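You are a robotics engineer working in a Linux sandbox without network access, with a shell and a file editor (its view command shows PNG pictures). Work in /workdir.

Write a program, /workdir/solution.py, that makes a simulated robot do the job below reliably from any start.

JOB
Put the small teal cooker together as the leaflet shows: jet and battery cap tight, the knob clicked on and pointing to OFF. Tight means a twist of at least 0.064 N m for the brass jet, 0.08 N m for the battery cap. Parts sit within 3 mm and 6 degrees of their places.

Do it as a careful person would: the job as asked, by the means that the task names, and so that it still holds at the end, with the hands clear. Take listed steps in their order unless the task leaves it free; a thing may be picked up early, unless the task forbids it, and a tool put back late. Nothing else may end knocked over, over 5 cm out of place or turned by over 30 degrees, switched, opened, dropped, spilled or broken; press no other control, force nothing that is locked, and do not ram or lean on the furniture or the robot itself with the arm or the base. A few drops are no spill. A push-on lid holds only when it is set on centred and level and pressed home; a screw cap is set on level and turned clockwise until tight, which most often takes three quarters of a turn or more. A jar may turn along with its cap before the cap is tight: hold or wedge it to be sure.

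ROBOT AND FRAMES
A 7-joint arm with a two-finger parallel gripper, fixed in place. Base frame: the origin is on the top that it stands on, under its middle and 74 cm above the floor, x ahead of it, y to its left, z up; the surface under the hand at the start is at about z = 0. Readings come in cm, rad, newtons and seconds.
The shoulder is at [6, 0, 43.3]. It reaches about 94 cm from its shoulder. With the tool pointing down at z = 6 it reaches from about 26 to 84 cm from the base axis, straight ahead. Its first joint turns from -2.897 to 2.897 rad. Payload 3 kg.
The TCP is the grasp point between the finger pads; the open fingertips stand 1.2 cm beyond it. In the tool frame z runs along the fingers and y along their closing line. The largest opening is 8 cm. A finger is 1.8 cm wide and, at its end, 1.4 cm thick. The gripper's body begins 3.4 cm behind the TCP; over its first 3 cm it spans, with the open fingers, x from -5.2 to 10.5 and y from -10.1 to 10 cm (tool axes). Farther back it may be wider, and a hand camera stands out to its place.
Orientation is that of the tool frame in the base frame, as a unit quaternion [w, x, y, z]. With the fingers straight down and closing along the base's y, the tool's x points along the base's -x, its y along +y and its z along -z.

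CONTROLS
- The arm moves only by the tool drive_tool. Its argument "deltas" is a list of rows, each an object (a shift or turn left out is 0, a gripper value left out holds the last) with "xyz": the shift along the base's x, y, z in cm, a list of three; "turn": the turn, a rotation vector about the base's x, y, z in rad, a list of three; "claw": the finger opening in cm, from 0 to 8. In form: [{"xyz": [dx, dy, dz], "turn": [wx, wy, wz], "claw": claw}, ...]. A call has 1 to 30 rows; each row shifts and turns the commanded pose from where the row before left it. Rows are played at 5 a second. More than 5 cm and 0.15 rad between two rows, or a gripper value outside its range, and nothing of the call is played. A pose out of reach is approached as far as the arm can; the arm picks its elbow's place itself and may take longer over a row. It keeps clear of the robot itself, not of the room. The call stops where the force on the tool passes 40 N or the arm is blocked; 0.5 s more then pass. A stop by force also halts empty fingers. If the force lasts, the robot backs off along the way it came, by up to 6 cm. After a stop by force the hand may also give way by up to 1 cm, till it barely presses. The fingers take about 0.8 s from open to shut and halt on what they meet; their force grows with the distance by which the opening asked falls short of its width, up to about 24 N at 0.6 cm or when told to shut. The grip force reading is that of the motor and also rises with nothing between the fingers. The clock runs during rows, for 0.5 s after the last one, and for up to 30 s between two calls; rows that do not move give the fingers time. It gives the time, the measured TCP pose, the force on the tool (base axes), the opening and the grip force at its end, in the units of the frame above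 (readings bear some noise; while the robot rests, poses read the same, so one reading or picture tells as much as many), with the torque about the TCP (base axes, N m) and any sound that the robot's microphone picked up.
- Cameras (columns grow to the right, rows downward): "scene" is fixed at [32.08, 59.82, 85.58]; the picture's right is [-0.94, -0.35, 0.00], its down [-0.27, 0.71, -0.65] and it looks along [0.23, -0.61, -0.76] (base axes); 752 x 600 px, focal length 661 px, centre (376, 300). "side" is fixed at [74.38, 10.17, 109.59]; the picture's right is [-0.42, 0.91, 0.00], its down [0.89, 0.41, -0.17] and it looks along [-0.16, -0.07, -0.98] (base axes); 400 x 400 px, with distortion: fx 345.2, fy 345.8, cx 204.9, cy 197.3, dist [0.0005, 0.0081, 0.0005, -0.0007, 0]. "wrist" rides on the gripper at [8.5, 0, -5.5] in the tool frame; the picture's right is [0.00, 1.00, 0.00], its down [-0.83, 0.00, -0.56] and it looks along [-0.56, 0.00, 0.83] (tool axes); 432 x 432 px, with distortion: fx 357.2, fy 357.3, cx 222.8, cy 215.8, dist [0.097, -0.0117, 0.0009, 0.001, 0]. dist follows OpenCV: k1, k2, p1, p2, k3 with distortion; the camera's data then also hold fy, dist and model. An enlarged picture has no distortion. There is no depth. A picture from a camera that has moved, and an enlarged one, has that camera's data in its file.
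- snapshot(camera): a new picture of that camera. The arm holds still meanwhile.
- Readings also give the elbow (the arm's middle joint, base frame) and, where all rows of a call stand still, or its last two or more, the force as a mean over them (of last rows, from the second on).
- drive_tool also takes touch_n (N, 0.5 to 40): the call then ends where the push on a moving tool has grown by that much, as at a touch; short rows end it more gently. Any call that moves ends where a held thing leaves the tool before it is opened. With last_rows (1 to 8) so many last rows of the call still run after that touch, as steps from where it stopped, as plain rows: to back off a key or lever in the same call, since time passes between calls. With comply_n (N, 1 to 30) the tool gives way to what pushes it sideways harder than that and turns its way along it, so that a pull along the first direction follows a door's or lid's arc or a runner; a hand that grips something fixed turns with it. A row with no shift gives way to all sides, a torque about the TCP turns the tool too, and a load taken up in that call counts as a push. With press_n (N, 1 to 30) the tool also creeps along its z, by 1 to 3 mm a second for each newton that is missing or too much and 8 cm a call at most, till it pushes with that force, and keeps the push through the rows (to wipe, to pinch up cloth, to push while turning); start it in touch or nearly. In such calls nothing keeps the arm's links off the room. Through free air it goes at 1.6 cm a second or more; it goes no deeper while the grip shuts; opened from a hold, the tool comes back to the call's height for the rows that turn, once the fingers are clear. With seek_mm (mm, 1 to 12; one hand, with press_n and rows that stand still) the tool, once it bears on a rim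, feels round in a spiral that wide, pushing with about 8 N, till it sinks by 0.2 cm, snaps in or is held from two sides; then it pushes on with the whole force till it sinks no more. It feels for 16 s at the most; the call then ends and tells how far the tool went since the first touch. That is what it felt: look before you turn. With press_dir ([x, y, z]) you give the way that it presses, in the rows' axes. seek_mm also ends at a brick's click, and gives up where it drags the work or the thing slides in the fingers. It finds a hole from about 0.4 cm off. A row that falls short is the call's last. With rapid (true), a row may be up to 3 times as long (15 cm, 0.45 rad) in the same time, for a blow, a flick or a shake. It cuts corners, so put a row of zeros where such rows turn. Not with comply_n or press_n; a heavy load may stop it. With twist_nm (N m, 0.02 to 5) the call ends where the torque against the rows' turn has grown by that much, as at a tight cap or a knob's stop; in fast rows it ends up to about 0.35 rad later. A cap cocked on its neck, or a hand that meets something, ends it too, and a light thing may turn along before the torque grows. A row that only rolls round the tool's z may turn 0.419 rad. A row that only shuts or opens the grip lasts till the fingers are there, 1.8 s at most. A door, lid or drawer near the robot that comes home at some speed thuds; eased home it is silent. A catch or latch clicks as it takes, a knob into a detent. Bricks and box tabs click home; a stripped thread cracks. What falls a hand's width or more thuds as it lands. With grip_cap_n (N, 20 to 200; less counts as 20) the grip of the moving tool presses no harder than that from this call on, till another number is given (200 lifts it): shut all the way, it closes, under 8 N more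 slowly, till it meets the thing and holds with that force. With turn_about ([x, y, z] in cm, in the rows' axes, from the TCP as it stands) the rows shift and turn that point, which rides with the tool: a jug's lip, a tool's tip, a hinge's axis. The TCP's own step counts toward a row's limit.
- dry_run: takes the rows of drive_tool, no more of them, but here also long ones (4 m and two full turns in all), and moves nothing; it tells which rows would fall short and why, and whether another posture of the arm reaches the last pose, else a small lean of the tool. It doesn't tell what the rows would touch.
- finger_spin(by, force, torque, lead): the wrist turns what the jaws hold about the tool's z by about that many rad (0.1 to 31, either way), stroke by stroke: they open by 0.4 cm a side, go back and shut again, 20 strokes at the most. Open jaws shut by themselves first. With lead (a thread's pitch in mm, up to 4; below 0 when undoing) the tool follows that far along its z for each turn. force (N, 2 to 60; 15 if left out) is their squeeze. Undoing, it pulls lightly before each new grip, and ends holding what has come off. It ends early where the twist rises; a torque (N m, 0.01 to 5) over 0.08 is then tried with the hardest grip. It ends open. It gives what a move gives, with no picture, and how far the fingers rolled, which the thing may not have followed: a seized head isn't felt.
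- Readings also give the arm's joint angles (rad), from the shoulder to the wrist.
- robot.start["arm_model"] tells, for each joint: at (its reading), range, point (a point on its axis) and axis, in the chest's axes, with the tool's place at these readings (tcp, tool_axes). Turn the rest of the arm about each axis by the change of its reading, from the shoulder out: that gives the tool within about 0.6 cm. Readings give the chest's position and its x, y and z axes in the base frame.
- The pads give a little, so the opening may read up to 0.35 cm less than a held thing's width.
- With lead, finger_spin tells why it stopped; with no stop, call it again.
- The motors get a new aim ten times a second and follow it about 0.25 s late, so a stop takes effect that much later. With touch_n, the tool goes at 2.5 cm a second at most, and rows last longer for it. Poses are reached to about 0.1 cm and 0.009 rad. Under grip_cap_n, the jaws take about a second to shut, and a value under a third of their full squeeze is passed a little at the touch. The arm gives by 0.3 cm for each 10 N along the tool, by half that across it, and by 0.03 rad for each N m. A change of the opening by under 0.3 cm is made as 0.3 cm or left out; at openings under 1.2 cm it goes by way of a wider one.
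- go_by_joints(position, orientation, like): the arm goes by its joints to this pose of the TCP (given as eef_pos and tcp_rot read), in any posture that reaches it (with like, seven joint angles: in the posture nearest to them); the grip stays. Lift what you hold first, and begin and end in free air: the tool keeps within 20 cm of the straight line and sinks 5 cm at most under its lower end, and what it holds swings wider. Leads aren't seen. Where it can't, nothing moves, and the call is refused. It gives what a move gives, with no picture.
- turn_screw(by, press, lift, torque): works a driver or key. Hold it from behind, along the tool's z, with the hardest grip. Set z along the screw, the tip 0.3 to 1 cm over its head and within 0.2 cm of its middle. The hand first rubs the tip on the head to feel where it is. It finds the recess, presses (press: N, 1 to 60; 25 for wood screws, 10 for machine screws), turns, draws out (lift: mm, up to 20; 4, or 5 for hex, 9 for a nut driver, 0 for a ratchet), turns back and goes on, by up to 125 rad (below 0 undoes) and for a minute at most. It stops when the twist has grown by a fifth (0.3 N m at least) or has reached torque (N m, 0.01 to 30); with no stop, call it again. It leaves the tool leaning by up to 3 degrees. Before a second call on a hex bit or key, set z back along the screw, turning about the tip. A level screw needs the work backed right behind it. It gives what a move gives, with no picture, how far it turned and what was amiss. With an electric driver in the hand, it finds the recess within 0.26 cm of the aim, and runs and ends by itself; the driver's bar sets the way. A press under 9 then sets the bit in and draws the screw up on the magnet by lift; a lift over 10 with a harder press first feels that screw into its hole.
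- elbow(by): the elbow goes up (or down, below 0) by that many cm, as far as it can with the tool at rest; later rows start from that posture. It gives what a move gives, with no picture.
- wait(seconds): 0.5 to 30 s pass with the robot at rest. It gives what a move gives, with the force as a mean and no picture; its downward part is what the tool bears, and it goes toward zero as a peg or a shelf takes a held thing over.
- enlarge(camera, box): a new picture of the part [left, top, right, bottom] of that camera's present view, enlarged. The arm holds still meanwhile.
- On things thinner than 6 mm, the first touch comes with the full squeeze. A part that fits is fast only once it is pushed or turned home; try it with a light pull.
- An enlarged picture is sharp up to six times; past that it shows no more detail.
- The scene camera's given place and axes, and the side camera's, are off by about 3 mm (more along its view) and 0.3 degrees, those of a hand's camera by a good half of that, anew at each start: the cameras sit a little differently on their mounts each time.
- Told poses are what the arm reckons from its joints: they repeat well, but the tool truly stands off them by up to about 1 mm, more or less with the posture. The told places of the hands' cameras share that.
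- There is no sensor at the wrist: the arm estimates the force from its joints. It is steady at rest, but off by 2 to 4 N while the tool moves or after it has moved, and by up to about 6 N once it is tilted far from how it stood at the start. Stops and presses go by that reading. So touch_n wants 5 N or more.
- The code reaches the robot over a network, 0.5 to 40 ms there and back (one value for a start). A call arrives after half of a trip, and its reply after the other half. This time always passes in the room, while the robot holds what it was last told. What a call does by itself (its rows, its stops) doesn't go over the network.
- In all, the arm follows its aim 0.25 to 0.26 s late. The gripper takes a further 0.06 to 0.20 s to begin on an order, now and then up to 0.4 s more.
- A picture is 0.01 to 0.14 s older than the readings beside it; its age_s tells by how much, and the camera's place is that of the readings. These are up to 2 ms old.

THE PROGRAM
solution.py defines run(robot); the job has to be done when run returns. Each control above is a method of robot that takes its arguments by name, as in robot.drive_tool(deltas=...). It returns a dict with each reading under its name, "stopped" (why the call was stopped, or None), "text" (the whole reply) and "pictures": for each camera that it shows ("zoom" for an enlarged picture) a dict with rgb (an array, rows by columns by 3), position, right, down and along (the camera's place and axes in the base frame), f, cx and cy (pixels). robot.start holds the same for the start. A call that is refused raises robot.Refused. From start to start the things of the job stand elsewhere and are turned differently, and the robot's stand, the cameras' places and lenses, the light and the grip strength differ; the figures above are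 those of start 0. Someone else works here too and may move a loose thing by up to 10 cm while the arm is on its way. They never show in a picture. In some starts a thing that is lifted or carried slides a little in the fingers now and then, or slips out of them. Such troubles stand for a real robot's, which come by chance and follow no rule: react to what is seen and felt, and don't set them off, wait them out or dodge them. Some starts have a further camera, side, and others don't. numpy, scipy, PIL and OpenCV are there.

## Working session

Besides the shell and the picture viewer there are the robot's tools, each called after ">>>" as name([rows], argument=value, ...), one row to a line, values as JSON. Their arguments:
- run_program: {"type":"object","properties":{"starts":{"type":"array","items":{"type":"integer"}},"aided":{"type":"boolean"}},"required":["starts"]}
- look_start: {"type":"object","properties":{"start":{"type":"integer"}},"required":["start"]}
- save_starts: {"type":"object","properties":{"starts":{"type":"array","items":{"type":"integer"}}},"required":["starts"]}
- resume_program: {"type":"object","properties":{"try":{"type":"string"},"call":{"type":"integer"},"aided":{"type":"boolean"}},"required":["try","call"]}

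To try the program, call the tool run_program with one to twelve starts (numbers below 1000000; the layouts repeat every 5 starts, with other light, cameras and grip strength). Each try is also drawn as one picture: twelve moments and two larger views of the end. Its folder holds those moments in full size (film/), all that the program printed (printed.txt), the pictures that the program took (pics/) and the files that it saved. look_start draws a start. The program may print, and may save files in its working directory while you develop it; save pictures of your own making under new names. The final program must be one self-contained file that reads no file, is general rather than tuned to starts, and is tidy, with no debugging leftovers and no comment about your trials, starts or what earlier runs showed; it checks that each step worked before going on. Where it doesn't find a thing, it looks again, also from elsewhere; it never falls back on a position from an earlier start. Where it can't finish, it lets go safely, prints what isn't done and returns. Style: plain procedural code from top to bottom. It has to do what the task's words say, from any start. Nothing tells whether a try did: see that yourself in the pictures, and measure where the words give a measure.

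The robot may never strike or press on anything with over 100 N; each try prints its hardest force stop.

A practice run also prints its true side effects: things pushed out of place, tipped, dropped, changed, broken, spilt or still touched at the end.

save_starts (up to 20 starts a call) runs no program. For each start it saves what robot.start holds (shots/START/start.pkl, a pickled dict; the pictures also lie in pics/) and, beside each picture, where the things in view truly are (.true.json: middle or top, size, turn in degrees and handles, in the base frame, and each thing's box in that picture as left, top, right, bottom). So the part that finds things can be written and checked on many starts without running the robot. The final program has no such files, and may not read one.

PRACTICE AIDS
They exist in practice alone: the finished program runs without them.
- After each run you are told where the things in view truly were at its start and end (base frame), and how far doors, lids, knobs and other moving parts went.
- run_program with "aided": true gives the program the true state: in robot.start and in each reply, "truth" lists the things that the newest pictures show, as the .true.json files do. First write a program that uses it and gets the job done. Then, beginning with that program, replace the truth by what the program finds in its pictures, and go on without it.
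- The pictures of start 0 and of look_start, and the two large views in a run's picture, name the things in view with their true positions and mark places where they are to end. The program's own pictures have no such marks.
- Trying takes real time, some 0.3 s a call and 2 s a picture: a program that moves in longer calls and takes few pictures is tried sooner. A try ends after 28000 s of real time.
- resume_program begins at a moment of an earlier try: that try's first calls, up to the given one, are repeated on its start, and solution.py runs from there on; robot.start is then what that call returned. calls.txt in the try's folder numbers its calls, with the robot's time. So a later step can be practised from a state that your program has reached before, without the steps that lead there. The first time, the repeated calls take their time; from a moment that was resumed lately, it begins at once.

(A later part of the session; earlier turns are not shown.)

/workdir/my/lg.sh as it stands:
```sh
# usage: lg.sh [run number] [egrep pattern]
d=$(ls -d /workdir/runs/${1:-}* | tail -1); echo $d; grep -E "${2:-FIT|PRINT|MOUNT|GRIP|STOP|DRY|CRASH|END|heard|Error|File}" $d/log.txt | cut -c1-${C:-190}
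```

```bash
cd /workdir; sh my/lg.sh | head -90
```

```text
/workdir/runs/019_start0
6 6 FIT v3 find_cooker |boss| s 0.68 [48.58 -9.46 4.04] yaw 135.6 tilt 0.0 d [0.36 -0.57 0.04] t 0.2 
7 6 FIT v4 find_cooker |stem| s 0.74 [53.21 5.41 6.31] yaw 135.6 tilt 0.0 d [0.46 -0.64 0.11] t 0.2 
8 6 FIT v5 find_cooker |battery tube| s 0.53 [63.33 -4.39 6.20] yaw 135.6 tilt 0.0 d [0.36 -0.71 0.00] t 0.2 
11 8 FIT v6 calibrate_camera |boss| s 0.69 [48.63 -9.42 4.32] yaw 135.9 tilt 0.0 d [-0.00 0.01 0.32] t 0.2 
14 12 FIT v7 calibrate_camera |boss| s 0.53 [48.91 -9.45 4.22] yaw 135.9 tilt 0.0 d [-0.22 -0.17 0.22] t 0.1 
17 18 FIT v8 calibrate_camera |boss| s 0.54 [48.37 -9.60 4.23] yaw 135.9 tilt 0.0 d [0.06 0.31 0.23] t 0.1 
20 22 FIT v9 calibrate_camera |boss| s 0.58 [48.65 -9.92 4.24] yaw 135.9 tilt 0.0 d [-0.36 0.35 0.24] t 0.1 
20 22 MOUNT [-0.194 0.070 0.298] [48.67 -9.63 0.00] 135.87
25 28 FIT v11 search |burner disc| s 0.55 [25.89 23.00 0.48] yaw 0.0 tilt 0.0 d [-0.24 0.61 -0.52] t 0.2 TRUE err [-9.11 -2.90 -0.52] tilt 0 yaw 138.0
26 28 FIT v12 search |battery cap| s 0.63 [20.08 16.03 1.39] yaw 0.0 tilt 0.0 d [0.15 -0.06 0.39] t 0.1 TRUE err [0.08 0.03 0.39] tilt 0 yaw 138.0
27 28 FIT v13 search |flame ring| s 0.65 [42.14 19.93 0.89] yaw -0.0 tilt 0.0 d [0.06 0.01 -0.11] t 0.2 TRUE err [0.04 0.13 -0.11] tilt 0 yaw 138.0
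28 28 FIT v14 search |dial ring| s 0.35 [27.46 5.12 0.08] yaw -0.0 tilt 0.0 d [-0.13 -0.25 -0.91] t 0.2 TRUE err [-55.54 30.82 -0.92] tilt 0 yaw 135.0
29 28 FIT v15 search |air collar| s 0.55 [33.66 17.04 0.81] yaw -0.0 tilt 0.0 d [0.03 -0.01 -0.19] t 0.2 TRUE err [-0.04 0.14 -0.19] tilt 0 yaw 138.0
30 28 FIT v16 search |mixing tube| s 0.70 [39.94 11.71 0.83] yaw -41.6 tilt 0.0 d [0.09 -0.03 -0.17] t 0.4 TRUE err [0.04 0.11 -0.17] tilt 0 yaw 138.0
31 28 FIT v17 search |burner cup| s 0.24 [34.68 25.05 2.33] yaw -0.0 tilt 0.0 d [-0.28 -0.53 1.33] t 0.3 TRUE err [8.48 2.75 1.33] tilt 0 yaw 138.0
32 28 FIT v18 search |jet| s 0.12 [32.98 26.82 1.71] yaw 18.2 tilt 0.0 d [-0.08 -0.30 0.71] t 0.2 TRUE err [-38.02 40.52 0.71] tilt 0 yaw 135.0
33 28 FIT v19 search |battery| s 0.40 [15.93 11.06 1.90] yaw -0.0 tilt 0.0 d [0.46 0.00 0.90] t 0.2 TRUE err [0.53 0.06 0.90] tilt 0 yaw 138.0
37 40 FIT v21 search |knob| s 0.70 [77.03 -19.44 0.73] yaw -134.8 tilt 0.0 d [-0.10 0.07 -0.27] t 0.5 TRUE err [0.13 0.16 -0.27] tilt 0 yaw 135.0
38 40 FIT v22 search |pot rest| s 0.53 [65.65 -31.56 0.82] yaw -44.9 tilt 0.0 d [0.04 -0.01 -0.17] t 0.3 TRUE err [0.05 0.04 -0.18] tilt 0 yaw 135.0
39 40 FIT v23 search |jet| s 0.75 [70.96 -13.69 1.25] yaw -14.8 tilt 0.0 d [-0.07 -0.14 0.25] t 0.2 TRUE err [-0.04 0.01 0.25] tilt 0 yaw 135.0
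40 40 FIT v24 search |burner cup| s 0.25 [83.05 -25.60 -0.38] yaw 0.0 tilt 0.0 d [0.45 -0.18 -1.37] t 0.3 TRUE err [56.85 -47.90 -1.38] tilt 0 yaw 138.0
44 49 FIT v26 search |burner cup| s 0.16 [22.79 -14.38 0.86] yaw -0.0 tilt 0.0 d [0.02 0.04 -0.14] t 0.3 TRUE err [-3.41 -36.68 -0.14] tilt 0 yaw 138.0
48 55 FIT v28 search |burner cup| s 0.25 [83.06 -25.60 -0.44] yaw 0.0 tilt 0.0 d [0.46 -0.33 -1.44] t 0.3 TRUE err [56.86 -47.90 -1.44] tilt 0 yaw 138.0
55 64 FIT v31 search |burner cup| s 0.28 [34.20 25.78 2.34] yaw -0.0 tilt 0.0 d [-0.55 -0.18 1.34] t 0.3 TRUE err [8.00 3.48 1.34] tilt 0 yaw 138.0
59 71 FIT v33 search |burner cup| s 0.24 [82.57 -25.61 0.40] yaw 0.0 tilt 0.0 d [-0.03 -0.00 -0.60] t 0.3 TRUE err [56.37 -47.91 -0.60] tilt 0 yaw 138.0
63 76 FIT v35 search |burner cup| s 0.25 [35.64 25.02 2.64] yaw 0.0 tilt 0.0 d [0.46 -0.61 1.64] t 0.3 TRUE err [9.44 2.72 1.64] tilt 0 yaw 138.0
64 76 FIT v36 search |spill dish| s 0.19 [35.26 25.65 1.43] yaw 0.0 tilt 0.0 d [0.18 -0.21 0.42] t 0.4 TRUE err [7.56 20.25 0.43] tilt 0 yaw 138.0
71 86 FIT v39 search |burner cup| s 0.17 [49.97 -8.31 6.11] yaw -0.0 tilt 0.0 d [0.13 0.05 -0.09] t 0.3 TRUE err [23.77 -30.61 5.11] tilt 0 yaw 138.0
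75 91 FIT v41 search |burner cup| s 0.25 [34.65 25.02 2.32] yaw 0.0 tilt 0.0 d [-0.24 -0.53 1.31] t 0.3 TRUE err [8.45 2.72 1.32] tilt 0 yaw 138.0
79 97 FIT v43 search |burner cup| s 0.23 [82.99 -25.61 -0.40] yaw 0.0 tilt 0.0 d [0.33 0.11 -1.39] t 0.3 TRUE err [56.79 -47.91 -1.40] tilt 0 yaw 138.0
83 104 FIT v45 search |burner cup| s 0.67 [26.16 22.31 0.78] yaw -0.0 tilt 0.0 d [0.31 0.92 -0.22] t 0.3 TRUE err [-0.04 0.01 -0.22] tilt 0 yaw 138.0
107 146 GRIP jet yaw 106 lean 15
108 146 FIT v53 reach_for |jet| s 0.35 [71.00 -13.63 1.00] yaw 104.9 tilt 0.0 d [0.04 -0.06 0.00] t 0.7 TRUE err [0.00 0.07 0.00] tilt 0 yaw 135.0
115 155 FIT v54 reach_for |jet| s 0.53 [70.96 -13.58 1.05] yaw 104.8 tilt 0.0 d [0.07 0.03 0.05] t 0.2 TRUE err [-0.04 0.12 0.05] tilt 0 yaw 135.0
121 162 FIT v55 carry_to_cooker |boss| s 0.45 [48.66 -9.62 4.01] yaw 135.9 tilt 0.0 d [0.00 0.00 0.01] t 0.2 
122 162 FIT v56 measure_grip |jet| s 0.54 [51.64 -10.32 11.00] yaw 165.7 tilt 0.2 d [-0.05 0.01 -0.06] t 0.1 TRUE err [-0.06 0.08 0.00] tilt 0 yaw -164.0
124 164 FIT v57 measure_grip |jet| s 0.54 [48.62 -9.67 7.20] yaw 165.7 tilt 0.3 d [0.03 -0.01 0.01] t 0.1 TRUE err [-0.08 0.03 -0.00] tilt 0 yaw -164.0
128 170 . drive_tool 10 touch [48.62 -9.64 7.01] F [0.8 1.4 0.1] op 1.5 J [0.03 0.60 -0.21 2.33 0.29 0.50 -0.19]  STOP stopped in row 7: the force on the tool changed by as much as was aske
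129 170 FIT v58 measure_grip |jet| s 0.52 [48.65 -9.64 5.41] yaw 166.0 tilt 0.1 d [-0.01 -0.01 -0.01] t 0.1 TRUE err [-0.05 0.06 0.01] tilt 0 yaw -164.0
133 174 FIT v59 inspect |jet| s 0.46 [48.64 -9.63 5.47] yaw 166.4 tilt 0.1 d [0.02 0.01 0.07] t 0.3 TRUE err [-0.06 0.07 0.07] tilt 0 yaw -164.0
136 177 GRIP jet yaw 167 lean 0
137 177 FIT v60 reach_for |jet| s 0.50 [48.68 -9.65 5.43] yaw 166.2 tilt 0.1 d [-0.04 0.00 -0.05] t 0.7 TRUE err [-0.02 0.05 0.03] tilt 0 yaw -164.0
144 186 FIT v61 reach_for |jet| s 0.60 [48.64 -9.66 5.43] yaw 167.6 tilt 0.0 d [0.03 0.02 0.00] t 0.2 TRUE err [-0.06 0.04 0.03] tilt 0 yaw -164.0
146 288 . finger_spin 0  [48.66 -9.67 6.35] F [1.1 -1.7 0.3] op 2.51 J [-0.29 0.59 0.03 2.48 -0.17 0.07 -0.74] fingers rolled: 6.789 strokes: 5 STOP the twist at the wrist rose to the torque
150 291 FIT v62 inspect |jet| s 0.57 [48.68 -9.65 5.08] yaw 166.5 tilt 0.2 d [-0.04 -0.01 0.08] t 0.3 TRUE err [-0.02 0.05 0.08] tilt 0 yaw -164.0
150 291 PRINT The jet is in place.
153 295 GRIP mixing tube yaw -132 lean 15
154 295 FIT v63 reach_for |mixing tube| s 0.62 [39.95 11.72 0.95] yaw -130.8 tilt 0.0 d [-0.01 0.00 -0.05] t 0.3 TRUE err [0.05 0.12 -0.05] tilt 0 yaw 138.0
161 304 FIT v64 reach_for |mixing tube| s 0.56 [39.96 11.71 0.93] yaw -130.8 tilt 0.0 d [-0.00 0.01 -0.02] t 0.2 TRUE err [0.06 0.11 -0.07] tilt 0 yaw 138.0
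167 312 FIT v65 carry_to_cooker |boss| s 0.61 [48.68 -9.63 4.01] yaw 135.9 tilt 0.0 d [-0.01 -0.00 0.01] t 0.1 
168 312 FIT v66 measure_grip |mixing tube| s 0.59 [51.91 -12.74 11.71] yaw 136.2 tilt 0.4 d [0.01 -0.01 0.01] t 0.1 TRUE err [0.01 -0.04 -0.09] tilt 0 yaw 45.0
170 314 FIT v67 measure_grip |mixing tube| s 0.58 [48.71 -9.60 7.68] yaw 135.7 tilt 0.1 d [-0.02 -0.01 -0.02] t 0.1 TRUE err [0.01 -0.00 -0.02] tilt 0 yaw 45.0
174 322 . drive_tool 15 touch [48.66 -9.68 7.26] F [1.5 -1.2 0.1] op 3.4 J [-0.16 0.58 -0.06 2.34 0.39 0.48 0.19]  STOP stopped in row 14: the force on the tool changed by as much as was ask
175 322 FIT v68 measure_grip |mixing tube| s 0.58 [48.64 -9.64 3.96] yaw 135.6 tilt 0.4 d [0.02 0.01 0.03] t 0.1 TRUE err [0.04 0.06 -0.04] tilt 1 yaw 45.0
179 326 FIT v69 inspect |mixing tube| s 0.62 [48.66 -9.68 3.90] yaw 135.6 tilt 0.3 d [-0.03 0.05 -0.10] t 0.3 TRUE err [0.06 0.02 -0.10] tilt 0 yaw 45.0
179 326 PRINT The mixing tube is in place.
182 330 GRIP air collar yaw -150 lean 15
183 330 FIT v70 reach_for |air collar| s 0.53 [33.69 17.03 0.86] yaw -150.0 tilt 0.0 d [-0.02 0.03 -0.14] t 0.2 TRUE err [-0.01 0.13 -0.14] tilt 0 yaw 138.0
190 338 FIT v71 reach_for |air collar| s 0.51 [33.73 17.01 0.88] yaw -150.0 tilt 0.0 d [-0.03 0.03 0.02] t 0.2 TRUE err [0.03 0.11 -0.12] tilt 0 yaw 138.0
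196 346 FIT v72 carry_to_cooker |mixing tube| s 0.65 [48.65 -9.61 3.91] yaw 135.6 tilt 0.3 d [0.06 -0.04 0.00] t 0.3 TRUE err [0.05 0.09 -0.09] tilt 0 yaw 45.0
197 346 FIT v73 measure_grip |air collar| s 0.54 [49.99 -10.01 13.00] yaw 165.6 tilt 0.3 d [0.08 -0.03 0.01] t 0.1 TRUE err [-0.01 -0.01 -0.10] tilt 0 yaw 94.0
199 348 FIT v74 measure_grip |air collar| s 0.57 [48.68 -9.54 8.98] yaw 166.1 tilt 0.3 d [-0.04 0.03 0.01] t 0.1 TRUE err [0.08 0.06 -0.12] tilt 0 yaw 94.0
205 360 . drive_tool 7 touch [48.68 -9.67 5.85] F [1.0 -1.2 0.7] op 4.21 J [-0.13 0.62 -0.08 2.32 0.14 0.47 -0.08]  STOP stopped in row 5: the force on the tool changed by as much as was ask
206 360 FIT v75 measure_grip |air collar| s 0.61 [48.68 -9.66 4.31] yaw 165.7 tilt 0.3 d [-0.02 -0.01 0.01] t 0.1 TRUE err [0.08 0.04 -0.09] tilt 0 yaw 94.0
210 364 FIT v76 inspect |air collar| s 0.66 [48.69 -9.61 4.28] yaw 165.9 tilt 0.5 d [-0.04 -0.02 -0.10] t 0.2 TRUE err [0.09 -0.01 -0.12] tilt 0 yaw 94.0
210 364 PRINT The air collar is in place.
241 409 FIT v87 search |spill dish| s 0.21 [43.45 18.93 1.42] yaw 0.0 tilt 0.0 d [-0.00 -0.22 0.41] t 0.4 TRUE err [15.75 13.53 0.42] tilt 0 yaw 138.0
271 459 PRINT Setback: the spill dish was not found.
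322 535 FIT v114 search |spill dish| s 0.49 [27.68 5.79 1.43] yaw 0.0 tilt 0.0 d [0.47 -0.84 0.42] t 0.2 TRUE err [-0.02 0.39 0.43] tilt 0 yaw 138.0
325 541 GRIP spill dish yaw -120 lean 40
326 541 FIT v115 reach_for |spill dish| s 0.47 [27.64 5.36 1.03] yaw -120.0 tilt 0.0 d [0.39 0.18 0.03] t 0.2 TRUE err [-0.06 -0.04 0.03] tilt 0 yaw 138.0
333 549 FIT v116 reach_for |spill dish| s 0.52 [27.69 5.46 1.01] yaw -120.0 tilt 0.0 d [-0.11 0.00 -0.02] t 0.2 TRUE err [-0.01 0.06 0.01] tilt 0 yaw 138.0
339 557 FIT v117 carry_to_cooker |mixing tube| s 0.56 [48.58 -9.60 3.90] yaw 135.6 tilt 0.3 d [0.11 -0.00 -0.00] t 0.2 TRUE err [-0.02 0.10 -0.10] tilt 0 yaw 45.0
340 557 FIT v118 measure_grip |spill dish| s 0.56 [47.13 -9.20 10.88] yaw 166.2 tilt 0.2 d [0.08 -0.01 -0.11] t 0.2 TRUE err [0.03 0.00 -0.12] tilt 0 yaw 64.0
342 558 FIT v119 measure_grip |spill dish| s 0.57 [48.66 -9.60 9.09] yaw 165.7 tilt 0.6 d [0.00 0.02 0.05] t 0.2 TRUE err [0.06 -0.00 -0.01] tilt 0 yaw 64.0
349 570 . drive_tool 13 touch [48.64 -9.63 7.53] F [3.0 -0.1 3.2] op 5.45 J [-0.01 0.76 -0.21 1.98 0.19 1.13 -0.11]  STOP stopped in row 12: the force on the tool changed by as much as was a
350 570 FIT v120 measure_grip |spill dish| s 0.57 [48.66 -9.64 5.41] yaw 165.6 tilt 0.1 d [-0.02 -0.01 -0.03] t 0.2 TRUE err [0.06 0.06 -0.09] tilt 0 yaw 64.0
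354 574 FIT v121 inspect |spill dish| s 0.44 [48.85 -9.43 5.21] yaw 165.9 tilt 0.9 d [-0.22 -0.23 -0.29] t 0.2 TRUE err [0.25 0.27 -0.29] tilt 0 yaw 64.0
354 574 PRINT Setback: the spill dish does not lie as it should.
359 579 GRIP spill dish yaw 166 lean 16
360 579 FIT v122 reach_for |spill dish| s 0.50 [48.70 -9.62 5.32] yaw 165.9 tilt 0.9 d [0.09 0.22 0.10] t 0.2 TRUE err [0.10 0.08 -0.18] tilt 0 yaw 64.0
362 583 . drive_tool 9 touch [48.86 -9.63 7.71] F [1.3 -2.3 0.3] op 7.41 J [-0.02 0.58 -0.17 2.34 0.25 0.49 -0.16]  STOP stopped in row 9: the force on the tool changed by as much as was ask
363 583 FIT v123 reach_for |spill dish| s 0.29 [48.73 -9.61 5.32] yaw 165.9 tilt 0.0 d [-0.02 -0.02 0.00] t 0.2 TRUE err [0.03 -0.01 -0.18] tilt 1 yaw 63.0
364 585 PRINT Setback: the spill dish is not where it was seen.
371 593 . drive_tool 13  [50.83 -6.44 31.71] F [2.6 -1.3 -0.7] op 7.45 J [0.16 0.07 -0.13 2.29 -0.51 1.20 -0.68] heard: thud 
373 593 FIT v126 search |spill dish| s 0.42 [51.98 -9.85 7.41] yaw -0.0 tilt 0.0 d [0.21 0.07 1.19] t 0.3 TRUE err [-0.12 0.05 1.41] tilt 11 yaw 69.0
376 598 GRIP spill dish yaw 165 lean 0
377 598 FIT v127 reach_for |spill dish| s 0.24 [52.08 -10.07 7.40] yaw 165.0 tilt 0.0 d [-0.16 0.18 -0.00] t 0.4 TRUE err [-0.02 -0.17 1.40] tilt 11 yaw 69.0
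377 598 PRINT Setback: the spill dish is not where it was seen.
```

```bash
cd /workdir && ls my src runs | head -80
```

```text
my:
base.py
build.sh
cal0.npy
dev.py
e1.py
final.py
lg.sh
lib.py
m.png
m2.png
m_side.png
m_top.png
meas.py
meas2.py
meas3.py
meas4.py
show.sh
t.py
v.py
vt.py

runs:
002_start1
003_start1
004_start0
005_start0
006_start0
007_start0
008_start0
009_start0
010_start0
011_start0
012_start0
013_start0
014_start0
015_start0
016_start0
017_start0
018_start0
019_start0

src:
a_head.py
b_shapes.py
c_arm.py
d_vision.py
e_look.py
f_steps.py
```

```bash
cd /workdir && cat src/a_head.py src/b_shapes.py src/c_arm.py
```

```text
"""Put the small gas cooker together in the order of its leaflet.

Lengths are in cm. A pose is a 4 x 4 matrix in the base frame. The frame of a part lies in the middle of its
underside. The cooker's frame lies on the table under the burner, with y towards the cooker's back.
"""
from types import SimpleNamespace

import cv2
import numpy as np
from scipy.ndimage import maximum_filter
from scipy.optimize import least_squares
from scipy.spatial.transform import Rotation


class Setback(Exception):
    """A move or a look did not turn out as planned; the step may be tried anew."""


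# ---------------------------------------------------------------------------------------------- poses

def shift(x=0.0, y=0.0, z=0.0):
    pose = np.eye(4)
    pose[:3, 3] = x, y, z
    return pose


def turn(x=0.0, y=0.0, z=0.0):
    """A turn by a rotation vector given in degrees."""
    pose = np.eye(4)
    pose[:3, :3] = Rotation.from_rotvec([x, y, z], degrees=True).as_matrix()
    return pose


def offsets(steps):
    """Poses for rows of three shifts and a rotation vector in degrees."""
    steps = np.atleast_2d(steps)
    poses = np.tile(np.eye(4), (len(steps), 1, 1))
    poses[:, :3, :3] = Rotation.from_rotvec(steps[:, 3:], degrees=True).as_matrix()
    poses[:, :3, 3] = steps[:, :3]
    return poses


def place_of(pose):
    return pose[:3, 3]


def heading(pose):
    return np.degrees(np.arctan2(pose[1, 0], pose[0, 0]))


def tilt(pose):
    return np.degrees(np.arccos(np.clip(pose[2, 2], -1, 1)))


def level(pose):
    return shift(*place_of(pose)) @ turn(z=heading(pose))


def rotation_between(first, second):
    return Rotation.from_matrix(second[:3, :3] @ first[:3, :3].T).as_rotvec()


def apart(first, second):
    """The distance between two poses as seen from above."""
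    return np.linalg.norm(first[:2, 3] - second[:2, 3])


def moved(pose, points):
    return points @ np.swapaxes(pose[..., :3, :3], -1, -2) + pose[..., None, :3, 3]


def tool_axes(yaw, lean=0.0):
    """Fingers down, the camera's side towards yaw, the fingertips swung to that side by lean."""
    return turn(z=yaw) @ turn(x=180) @ turn(y=lean)


def lattice(*axes):
    return np.stack(np.meshgrid(*axes, indexing='ij'), -1).reshape(-1, len(axes))


def box_distance(pose, low, high, points):
    """The distance of points from a box, below 0 inside it."""
    local = moved(np.linalg.inv(pose), points)
    beyond = np.maximum(np.array(low) - local, local - np.array(high))
    return np.linalg.norm(np.maximum(beyond, 0), axis=-1) + np.minimum(beyond.max(-1), 0)


# ---------------------------------------------------------------------------------------------- shapes

DECK = 6.2
BURNER, VALVE, IGNITER = (0.0, 0.0), (7.0, -13.8), (-7.0, -13.8)


def outline(corners):
    """The sides of a closed polygon."""
    return list(zip(corners, corners[1:] + corners[:1]))


def circle(x, y, radius, z):
    return outline([(x + radius * np.cos(a), y + radius * np.sin(a), z) for a in np.arange(10) * np.pi / 5])


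def rectangle(x0, x1, half_width, z):
    return outline([(x0, -half_width, z), (x1, -half_width, z), (x1, half_width, z), (x0, half_width, z)])


def repeated(lines, count):
    """Lines repeated evenly round the z axis."""
    return [moved(turn(z=360 * k / count), np.array(line, float)) for k in range(count) for line in lines]


def make_shape(profile, smooth=(), lines=(), boxes=(), period=0):
    """A thing turned from a profile of (radius, height) corners, with straight edges and boxes added.

    Each corner gives a round edge, except those whose numbers are listed as smooth. The thing looks the same
    again after a turn by period degrees; 0 stands for any turn.
    """
    points, tangents = [], []
    for number, (radius, z) in enumerate(profile):
        if radius > 0 and number not in smooth:
            angles = np.linspace(0, 2 * np.pi, int(24 + 16 * min(radius, 4)), endpoint=False)
            points.append(np.column_stack([radius * np.cos(angles), radius * np.sin(angles), z + 0 * angles]))
            tangents.append(np.column_stack([-np.sin(angles), np.cos(angles), 0 * angles]))
    round_count = sum(map(len, points))
    for start, end in np.array(lines, float):
        length = np.linalg.norm(end - start)
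        along = np.linspace(0.12, 0.88, int(3 + 4 * min(length, 3)))
        points.append(start + np.outer(along, end - start))
        tangents.append(np.tile((end - start) / length, (len(along), 1)))
    points = np.vstack(points)
    section = np.zeros((500, 600), np.uint8)
    cv2.fillPoly(section, [np.round(np.array(profile) * 50).astype(np.int32)], 1)
    return SimpleNamespace(points=points, tangents=np.vstack(tangents), is_round=np.arange(len(points)) < round_count,
                           section=cv2.erode(section, np.ones((3, 3), np.uint8)), boxes=boxes, period=period,
                           radius=max(radius for radius, _ in profile), height=points[:, 2].max())


SHAPES = {
    'jet': make_shape(
        [(0, 0), (0.7, 0), (0.7, 1.3), (0.59, 1.3), (0.35, 1.7), (0, 1.7)], smooth=(1, 2), period=60,
        lines=repeated([((-0.4, 0.7, z), (0.4, 0.7, z)) for z in (0, 1.3)], 6)),
    'mixing tube': make_shape(
        [(1.28, 0), (2.17, 0), (2.17, 0.38), (1.7, 0.38), (1.7, 4.05), (1.55, 4.2), (1.28, 4.2)], period=90,
        lines=repeated([((1.62, y, 0.94), (1.62, y, 2.46)) for y in (-0.56, 0.56)], 4)),
    'air collar': make_shape([(1.78, 0), (2.135, 0), (2.135, 1.4), (1.88, 1.4), (1.78, 1.3)]),
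    'spill dish': make_shape(
        [(2.46, 0), (5.3, 0), (5.3, 0.68), (7.34, 0.68), (7.34, 1.6), (7.08, 1.6), (7.08, 0.95), (5.1, 0.95),
         (5.1, 0.3), (2.72, 0.3), (2.72, 1.6), (2.46, 1.6)]),
    'burner cup': make_shape(
        [(1.8, 0), (2.17, 0), (2.17, 1.05), (2.915, 1.05), (2.915, 2.1), (2.6, 2.1), (2.5, 1.98), (2.5, 1.35),
         (1.1, 1.35), (1.1, 1.05), (1.8, 1.05)]),
    'flame ring': make_shape([(1.89, 0), (2.4, 0), (2.4, 0.6), (2.91, 0.6), (2.91, 1.7), (2.0, 1.7), (1.89, 1.6)]),
    'burner disc': make_shape([(0, 0), (1.8, 0), (1.8, 0.6), (2.79, 0.6), (2.79, 1.18), (0, 1.45)]),
    'battery': make_shape(
        [(0, 0), (0.7, 0), (0.7, 3.36), (0.7, 4.85), (0.65, 4.9), (0.25, 4.9), (0.25, 5.0), (0, 5.0)]),
    'battery cap': make_shape([(0, 0), (1.43, 0), (1.41, 2.7), (0, 2.75)]),
    'dial ring': make_shape([(0.88, 0), (2.6, 0), (2.6, 0.72), (2.47, 0.9), (0.88, 0.9)]),
    'knob': make_shape(
        [(0, 0), (2.11, 0), (2.11, 1.28), (0, 1.28)], period=360, boxes=[((-2, -0.6, 1.2), (2, 0.6, 2.6))],
        lines=rectangle(0.3, 1.79, 0.14, 2.71) + [((-1.9, y, 1.28), (1.9, y, 1.28)) for y in (-0.65, 0.65)]),
    'pot rest': make_shape(
        [(8.45, 0), (9.45, 0), (9.45, 1.0), (8.45, 1.0)], period=90, lines=repeated(rectangle(4.2, 9.4, 0.28, 6.6), 4)),
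    'boss': make_shape(
        [(0, 0), (8, 0), (8, 2.2), (5.55, 2.2), (5.55, 0.01), (1.2, 0.01), (1.2, 0.88), (1.06, 1.0), (0.3, 1.0),
         (0.3, 1.57), (0.2, 1.7), (0, 1.7)], smooth=(1, 2)),
    'stem': make_shape([(0, 0), (0.8, 0), (0.8, 0.8), (0.7, 0.9), (0.33, 0.9), (0.33, 2.0), (0.245, 2.1), (0, 2.1)]),
    'battery tube': make_shape([(0.79, 0), (1.06, 0), (1.06, 1.6), (0.87, 1.6), (0.79, 1.5)], smooth=(0,)),
    'cooker': make_shape(
        [(5.55, 4), (8, 4), (8, DECK), (5.55, DECK)], smooth=(0, 1, 2), period=360,
        boxes=[((-12.4, -17.4, 0), (12.4, 11.4, 3.9)), ((-12.4, -17.4, 0), (12.4, -6, 6.1)),
               ((-12.4, 6, 0), (12.4, 11.4, 6.1)), ((-12.4, -6, 0), (-6, 6, 6.1)), ((6, -6, 0), (12.4, 6, 6.1))],
        lines=outline([(-12.5, -17.5, DECK), (12.5, -17.5, DECK), (12.5, 11.5, DECK), (-12.5, 11.5, DECK)]) * 3
        + circle(*VALVE, 0.75, 7.05) + circle(*IGNITER, 1.06, 7.8)),
}

FEATURES = {'boss': shift(*BURNER, 4.0), 'stem': shift(*VALVE, DECK), 'battery tube': shift(*IGNITER, DECK)}


def make_part(site, guide, entry, seat, width, tips, end=None, offset=0.0, pitch=0.0, torque=0.0, leans=(0, 15, 28, 40)):
    """How a part is held and where it goes.

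    guide is the thing that it is centred on. Its underside meets that thing at the height entry, comes to rest
    at seat, and lies at end once it is screwed or pressed home. The jaws hold it over width, offset from its
    middle, with the fingertips that far (tips) above its underside.
    """
    return SimpleNamespace(site=site, guide=guide, entry=entry, seat=seat, end=end or seat, width=width, tips=tips,
                           offset=offset, pitch=pitch, torque=torque, leans=leans)


PARTS = {
    'jet': make_part(BURNER, 'boss', 5.7, 5.4, 1.45, 0.22, end=5.0, pitch=1.0, torque=0.1),
    'mixing tube': make_part(BURNER, 'boss', 5.0, 4.0, 3.4, 2.0),
    'air collar': make_part(BURNER, 'mixing tube', 8.2, 4.38, 4.22, 0.2),
    'spill dish': make_part(BURNER, 'mixing tube', 6.2, 5.5, 5.45, 0.5),
    'burner cup': make_part(BURNER, 'mixing tube', 8.2, 7.2, 5.75, 0.5),
    'flame ring': make_part(BURNER, 'burner cup', 9.3, 8.7, 5.77, 0.72),
    'burner disc': make_part(BURNER, 'flame ring', 10.4, 9.8, 5.5, 0.68),
    'battery': make_part(IGNITER, 'battery tube', 7.8, 4.0, 1.35, 2.1, leans=(0, 28, 45, 52, 60, 66)),
    'battery cap': make_part(IGNITER, 'battery tube', 7.8, 7.17, 2.83, 0.8, end=6.6, pitch=2.0, torque=0.13),
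    'dial ring': make_part(VALVE, 'stem', 7.1, 6.2, 5.13, 0.12),
    'knob': make_part(VALVE, 'stem', 8.3, 7.3, 1.24, 1.45, end=7.2),
    'pot rest': make_part(BURNER, 'spill dish', 6.8, 6.2, 0.6, 5.1, offset=5.2),
}


# ---------------------------------------------------------------------------------------------- the arm

def forward(arm, joints):
    """The tool's poses for rows of joint angles, with a point on each joint's axis and its direction."""
    chain = np.tile(np.eye(4), (len(joints), 1, 1))
    points, axes = [], []
    for point, axis, angles in zip(arm.points, arm.axes, np.degrees(joints - arm.at).T):
        points.append(moved(chain, point[None])[:, 0])
        axes.append(chain[:, :3, :3] @ axis)
        chain = chain @ shift(*point) @ offsets(np.outer(angles, np.r_[0, 0, 0, axis])) @ shift(*-point)
    return chain @ arm.tool, np.stack(points, 1), np.stack(axes, 1)


def solve(arm, poses):
    """Joint angles with the elbow up for tool poses, and how far they stay from their ends (-1: out of reach)."""
    poses = np.asarray(poses)
    wrists = poses[:, :3, 3] - 20 * poses[:, :3, 2] - arm.points[0]
    joints = np.tile([0, 0.3, 0, 2.0, 0, 1.0, 0], (len(poses), 1))
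    joints[:, 0] = np.arctan2(wrists[:, 1], wrists[:, 0])
    middle = (arm.low[6] + arm.high[6]) / 2
    roll = joints[:, 0] - np.arctan2(-poses[:, 0, 1], poses[:, 1, 1])
    joints[:, 6] = (roll - middle + np.pi) % (2 * np.pi) + middle - np.pi
    for _ in range(40):
        reached, points, axes = forward(arm, joints)
        turns = Rotation.from_matrix(poses[:, :3, :3] @ np.swapaxes(reached[:, :3, :3], 1, 2)).as_rotvec()
        errors = np.hstack([(poses - reached)[:, :3, 3] / 30, turns])
        slopes = np.concatenate([np.cross(axes, reached[:, None, :3, 3] - points) / 30, axes], 2)
        slopes[:, 2] = 0
        steps = (slopes @ np.linalg.solve(np.swapaxes(slopes, 1, 2) @ slopes + 1e-4 * np.eye(6), errors[..., None]))[..., 0]
        joints = np.clip(joints + steps / np.maximum(1, np.abs(steps).max(1, keepdims=True) / 0.4), arm.low, arm.high)
    margins = np.minimum(joints - arm.low, arm.high - joints).min(1)
    return joints, np.where(np.linalg.norm(errors, axis=1) < 0.003, margins, -1)


def strain(arm, poses):
    """A cost for poses near the joints' ends or with the wrist stretched straight; infinite out of reach."""
    joints, margins = solve(arm, poses)
    cost = 5 * np.maximum(0, 0.3 - margins) + 2 * np.maximum(0, 0.3 - joints[:, 5]) + 0.1 * np.abs(joints[:, 4])
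    return np.where(margins > 0.05, cost + 0.08 * np.abs(joints[:, 6]), np.inf)


def hand_balls(job, opening):
    """Balls (x, y, z, radius) in the tool's frame that fill the hand and what it holds."""
    balls = [(0, y, -5.8, 2.3) for y in np.linspace(-8, 8, 9)] + [(0, y, -8.2, 3.2) for y in np.linspace(-7.2, 7.2, 7)]
    balls += [(0, 0, z, 5.5) for z in (-14, -19, -24)] + [(8.9, 0, -6.1, 2.5), (5, 0, -8.5, 1.2)]
    for side in (-1, 1):
        balls += [(0, side * (opening / 2 + 0.7), z, 0.9) for z in (0.4, -0.8)] + [(0, side * (opening / 2 + 1.4), -2.4, 1.3)]
    if job.held:
        radius = SHAPES[job.held].radius
        rim = [(radius * np.cos(a), radius * np.sin(a), 0) for a in np.arange(24) * np.pi / 12] + [(0, 0, 0)]
        balls += [(*point, 0) for point in moved(job.grip, np.array(rim))]
    return np.array(balls)


def clearance(job, tools, opening, ignore=()):
    """For each tool pose, the least distance between the hand and the known things."""
    balls = hand_balls(job, opening)
    centres = moved(np.asarray(tools), balls[:, :3])
    gaps = [box_distance(*box, centres) for name, box in job.boxes.items() if name not in ignore]
    for name, pose in job.things.items():
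        if name not in (*ignore, job.held, 'cooker', 'boss'):
            local = moved(np.linalg.inv(pose), centres)
            outside = np.hypot(local[..., 0], local[..., 1]) - SHAPES[name].radius
            above = np.maximum(local[..., 2] - SHAPES[name].height, -local[..., 2])
            gaps.append(np.hypot(np.maximum(outside, 0), np.maximum(above, 0)) + np.minimum(np.maximum(outside, above), 0))
    return (np.min(gaps, 0) - balls[:, 3]).min(-1)


def take_in(job, reply):
    """Note a reply's readings. Raises a Setback where the held part has left the fingers."""
    w, x, y, z = reply['tcp_rot']
    job.tool = shift(*reply['eef_pos'])
    job.tool[:3, :3] = Rotation.from_quat([x, y, z, w]).as_matrix()
    job.joints, job.opening = np.array(reply['joint angles']), reply['opening']
    job.push = reply['contact_force'][2]
    if job.held:
        name = job.held
        job.things[name] = job.tool @ job.grip
        if 'left the tool' in str(reply['stopped']) or job.opening < 0.6 * PARTS[name].width:
            job.held = None
            lose(job, name)
            raise Setback(f'the {name} slipped out of the fingers')
    return reply


def lose(job, name):
    """Forget a thing's pose, but keep it as the place to search first."""
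    if name in job.things:
        job.last_seen[name] = job.things.pop(name)


def rows_along(start, path):
    return [{'xyz': (place_of(after) - place_of(before)).tolist(), 'turn': rotation_between(before, after).tolist()}
            for before, after in zip([start, *path], path)]


def follow(job, path, **options):
    """Drive the tool through a list of poses. Returns why it was stopped, or None."""
    rows = rows_along(job.tool, path)
    for first in range(0, len(rows), 30):
        stopped = take_in(job, job.robot.drive_tool(deltas=rows[first:first + 30], **options))['stopped']
        if stopped:
            return stopped
    return None


def line(start, goal, shares):
    """Poses at these shares of the straight way between two poses."""
    poses = offsets(np.outer(shares, np.r_[0, 0, 0, np.degrees(rotation_between(start, goal))])) @ start
    poses[:, :3, 3] = place_of(start) + np.outer(shares, place_of(goal) - place_of(start))
    return poses


def paced(path):
    """Those poses of a finely divided path that make rows with a gentle start and stop."""
    shifts = np.linalg.norm(np.diff(path[:, :3, 3], axis=0), axis=1)
    turns = Rotation.from_matrix(path[1:, :3, :3] @ np.swapaxes(path[:-1, :3, :3], 1, 2)).magnitude()
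    effort = np.r_[0, np.cumsum(np.maximum(shifts / 4.0, turns / 0.12) + 1e-9)]
    speeds = np.minimum(np.arange(int(effort[-1]) + 3), np.arange(int(effort[-1]) + 3)[::-1])
    marks = np.cumsum(np.minimum(0.35 + 0.35 * speeds, 1))
    return path[np.minimum(np.searchsorted(effort, marks / marks[-1] * effort[-1]), len(path) - 1)]


def arrive(job, path):
    stopped = follow(job, path)
    if stopped:
        raise Setback(f'a move was stopped: {stopped}')
    if np.linalg.norm(place_of(job.tool - path[-1])) > 0.4 or np.linalg.norm(rotation_between(job.tool, path[-1])) > 0.03:
        raise Setback('the arm fell short of a pose')


def go_straight(job, goal):
    arrive(job, paced(line(job.tool, goal, np.linspace(0, 1, 300))))


def settle(job, goal):
    """Take out what is left of the error in the tool's place."""
    for _ in range(4):
        if np.linalg.norm(place_of(job.tool - goal) * [1, 1, 0.5]) > 0.025:
            arrive(job, line(job.tool, goal, [0.5, 1, 1]))


def feel_towards(job, goal, step):
    """Move slowly in a straight line. Returns True where the tool met something on the way."""
    count = int(np.linalg.norm(place_of(goal - job.tool)) / step) + 1
    return bool(follow(job, line(job.tool, goal, np.arange(1, count + 1) / count), touch_n=6))


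def way_to(job, goal):
    """A path to a pose that follows the joints, raised as far as it takes to pass over the known things."""
    shares = np.linspace(0, 1, 900)
    path = forward(job.arm, job.joints + np.outer(shares, solve(job.arm, [goal])[0][0] - job.joints))[0]
    path = path @ line(np.linalg.inv(path[0]) @ job.tool, np.linalg.inv(path[-1]) @ goal, shares)
    wanted = min(1.5, clearance(job, path[[0, -1]], job.opening).min() - 0.2)
    for height in (0, 12, 15, 18, 22, 27, 33, 40):
        floor = path[:, 2, 3].clip(min=height)
        rise = line(path[0], shift(z=floor[0] - path[0, 2, 3]) @ path[0], shares)
        sink = line(shift(z=floor[-1] - goal[2, 3]) @ goal, goal, shares)
        raised = np.concatenate([rise, path, sink])
        raised[len(shares):-len(shares), 2, 3] = floor
        if clearance(job, raised[::12], job.opening).min() >= wanted:
            return paced(raised)
    return None


def is_allowed(job, path):
    """Whether the robot finds a path within its reach and clear of itself."""
    chosen = np.unique(np.linspace(len(path) - 1, 0, 26).astype(int))
    return 'would fall short' not in job.robot.dry_run(deltas=rows_along(job.tool, [path[k] for k in chosen]))


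def restore_posture(job):
    """Bring the arm back to its elbow-up posture, with the tool at rest, where it has strayed far from it."""
    joints, margins = solve(job.arm, [job.tool])
    if margins[0] > 0.05 and np.abs(joints[0] - job.joints).max() > 0.6:
        swing = forward(job.arm, np.linspace(job.joints, joints[0], 20))[0]
        if clearance(job, swing, job.opening).min() > 2:
            x, y, z, w = Rotation.from_matrix(job.tool[:3, :3]).as_quat().tolist()
            try:
                take_in(job, job.robot.go_by_joints(position=place_of(job.tool).tolist(), orientation=[w, x, y, z],
                                                    like=joints[0].tolist()))
            except job.robot.Refused:
                pass


def travel_to_best(job, choices, costs):
    """Go to the first pose of the cheapest choice whose poses can all be reached. Returns that choice's number."""
    restore_posture(job)
    for number in np.argsort(costs)[:16]:
        path = way_to(job, choices[number][0]) if np.isfinite(costs[number]) else None
        if path is not None and is_allowed(job, [*path[::-1][::len(path) // 20 + 1][::-1], *choices[number][1:]]):
            arrive(job, path)
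            return number
    raise Setback('there is no clear way to the pose that is needed')


def set_jaws(job, opening):
    take_in(job, job.robot.drive_tool(deltas=[{'claw': float(min(opening, 8))}, {}]))
```

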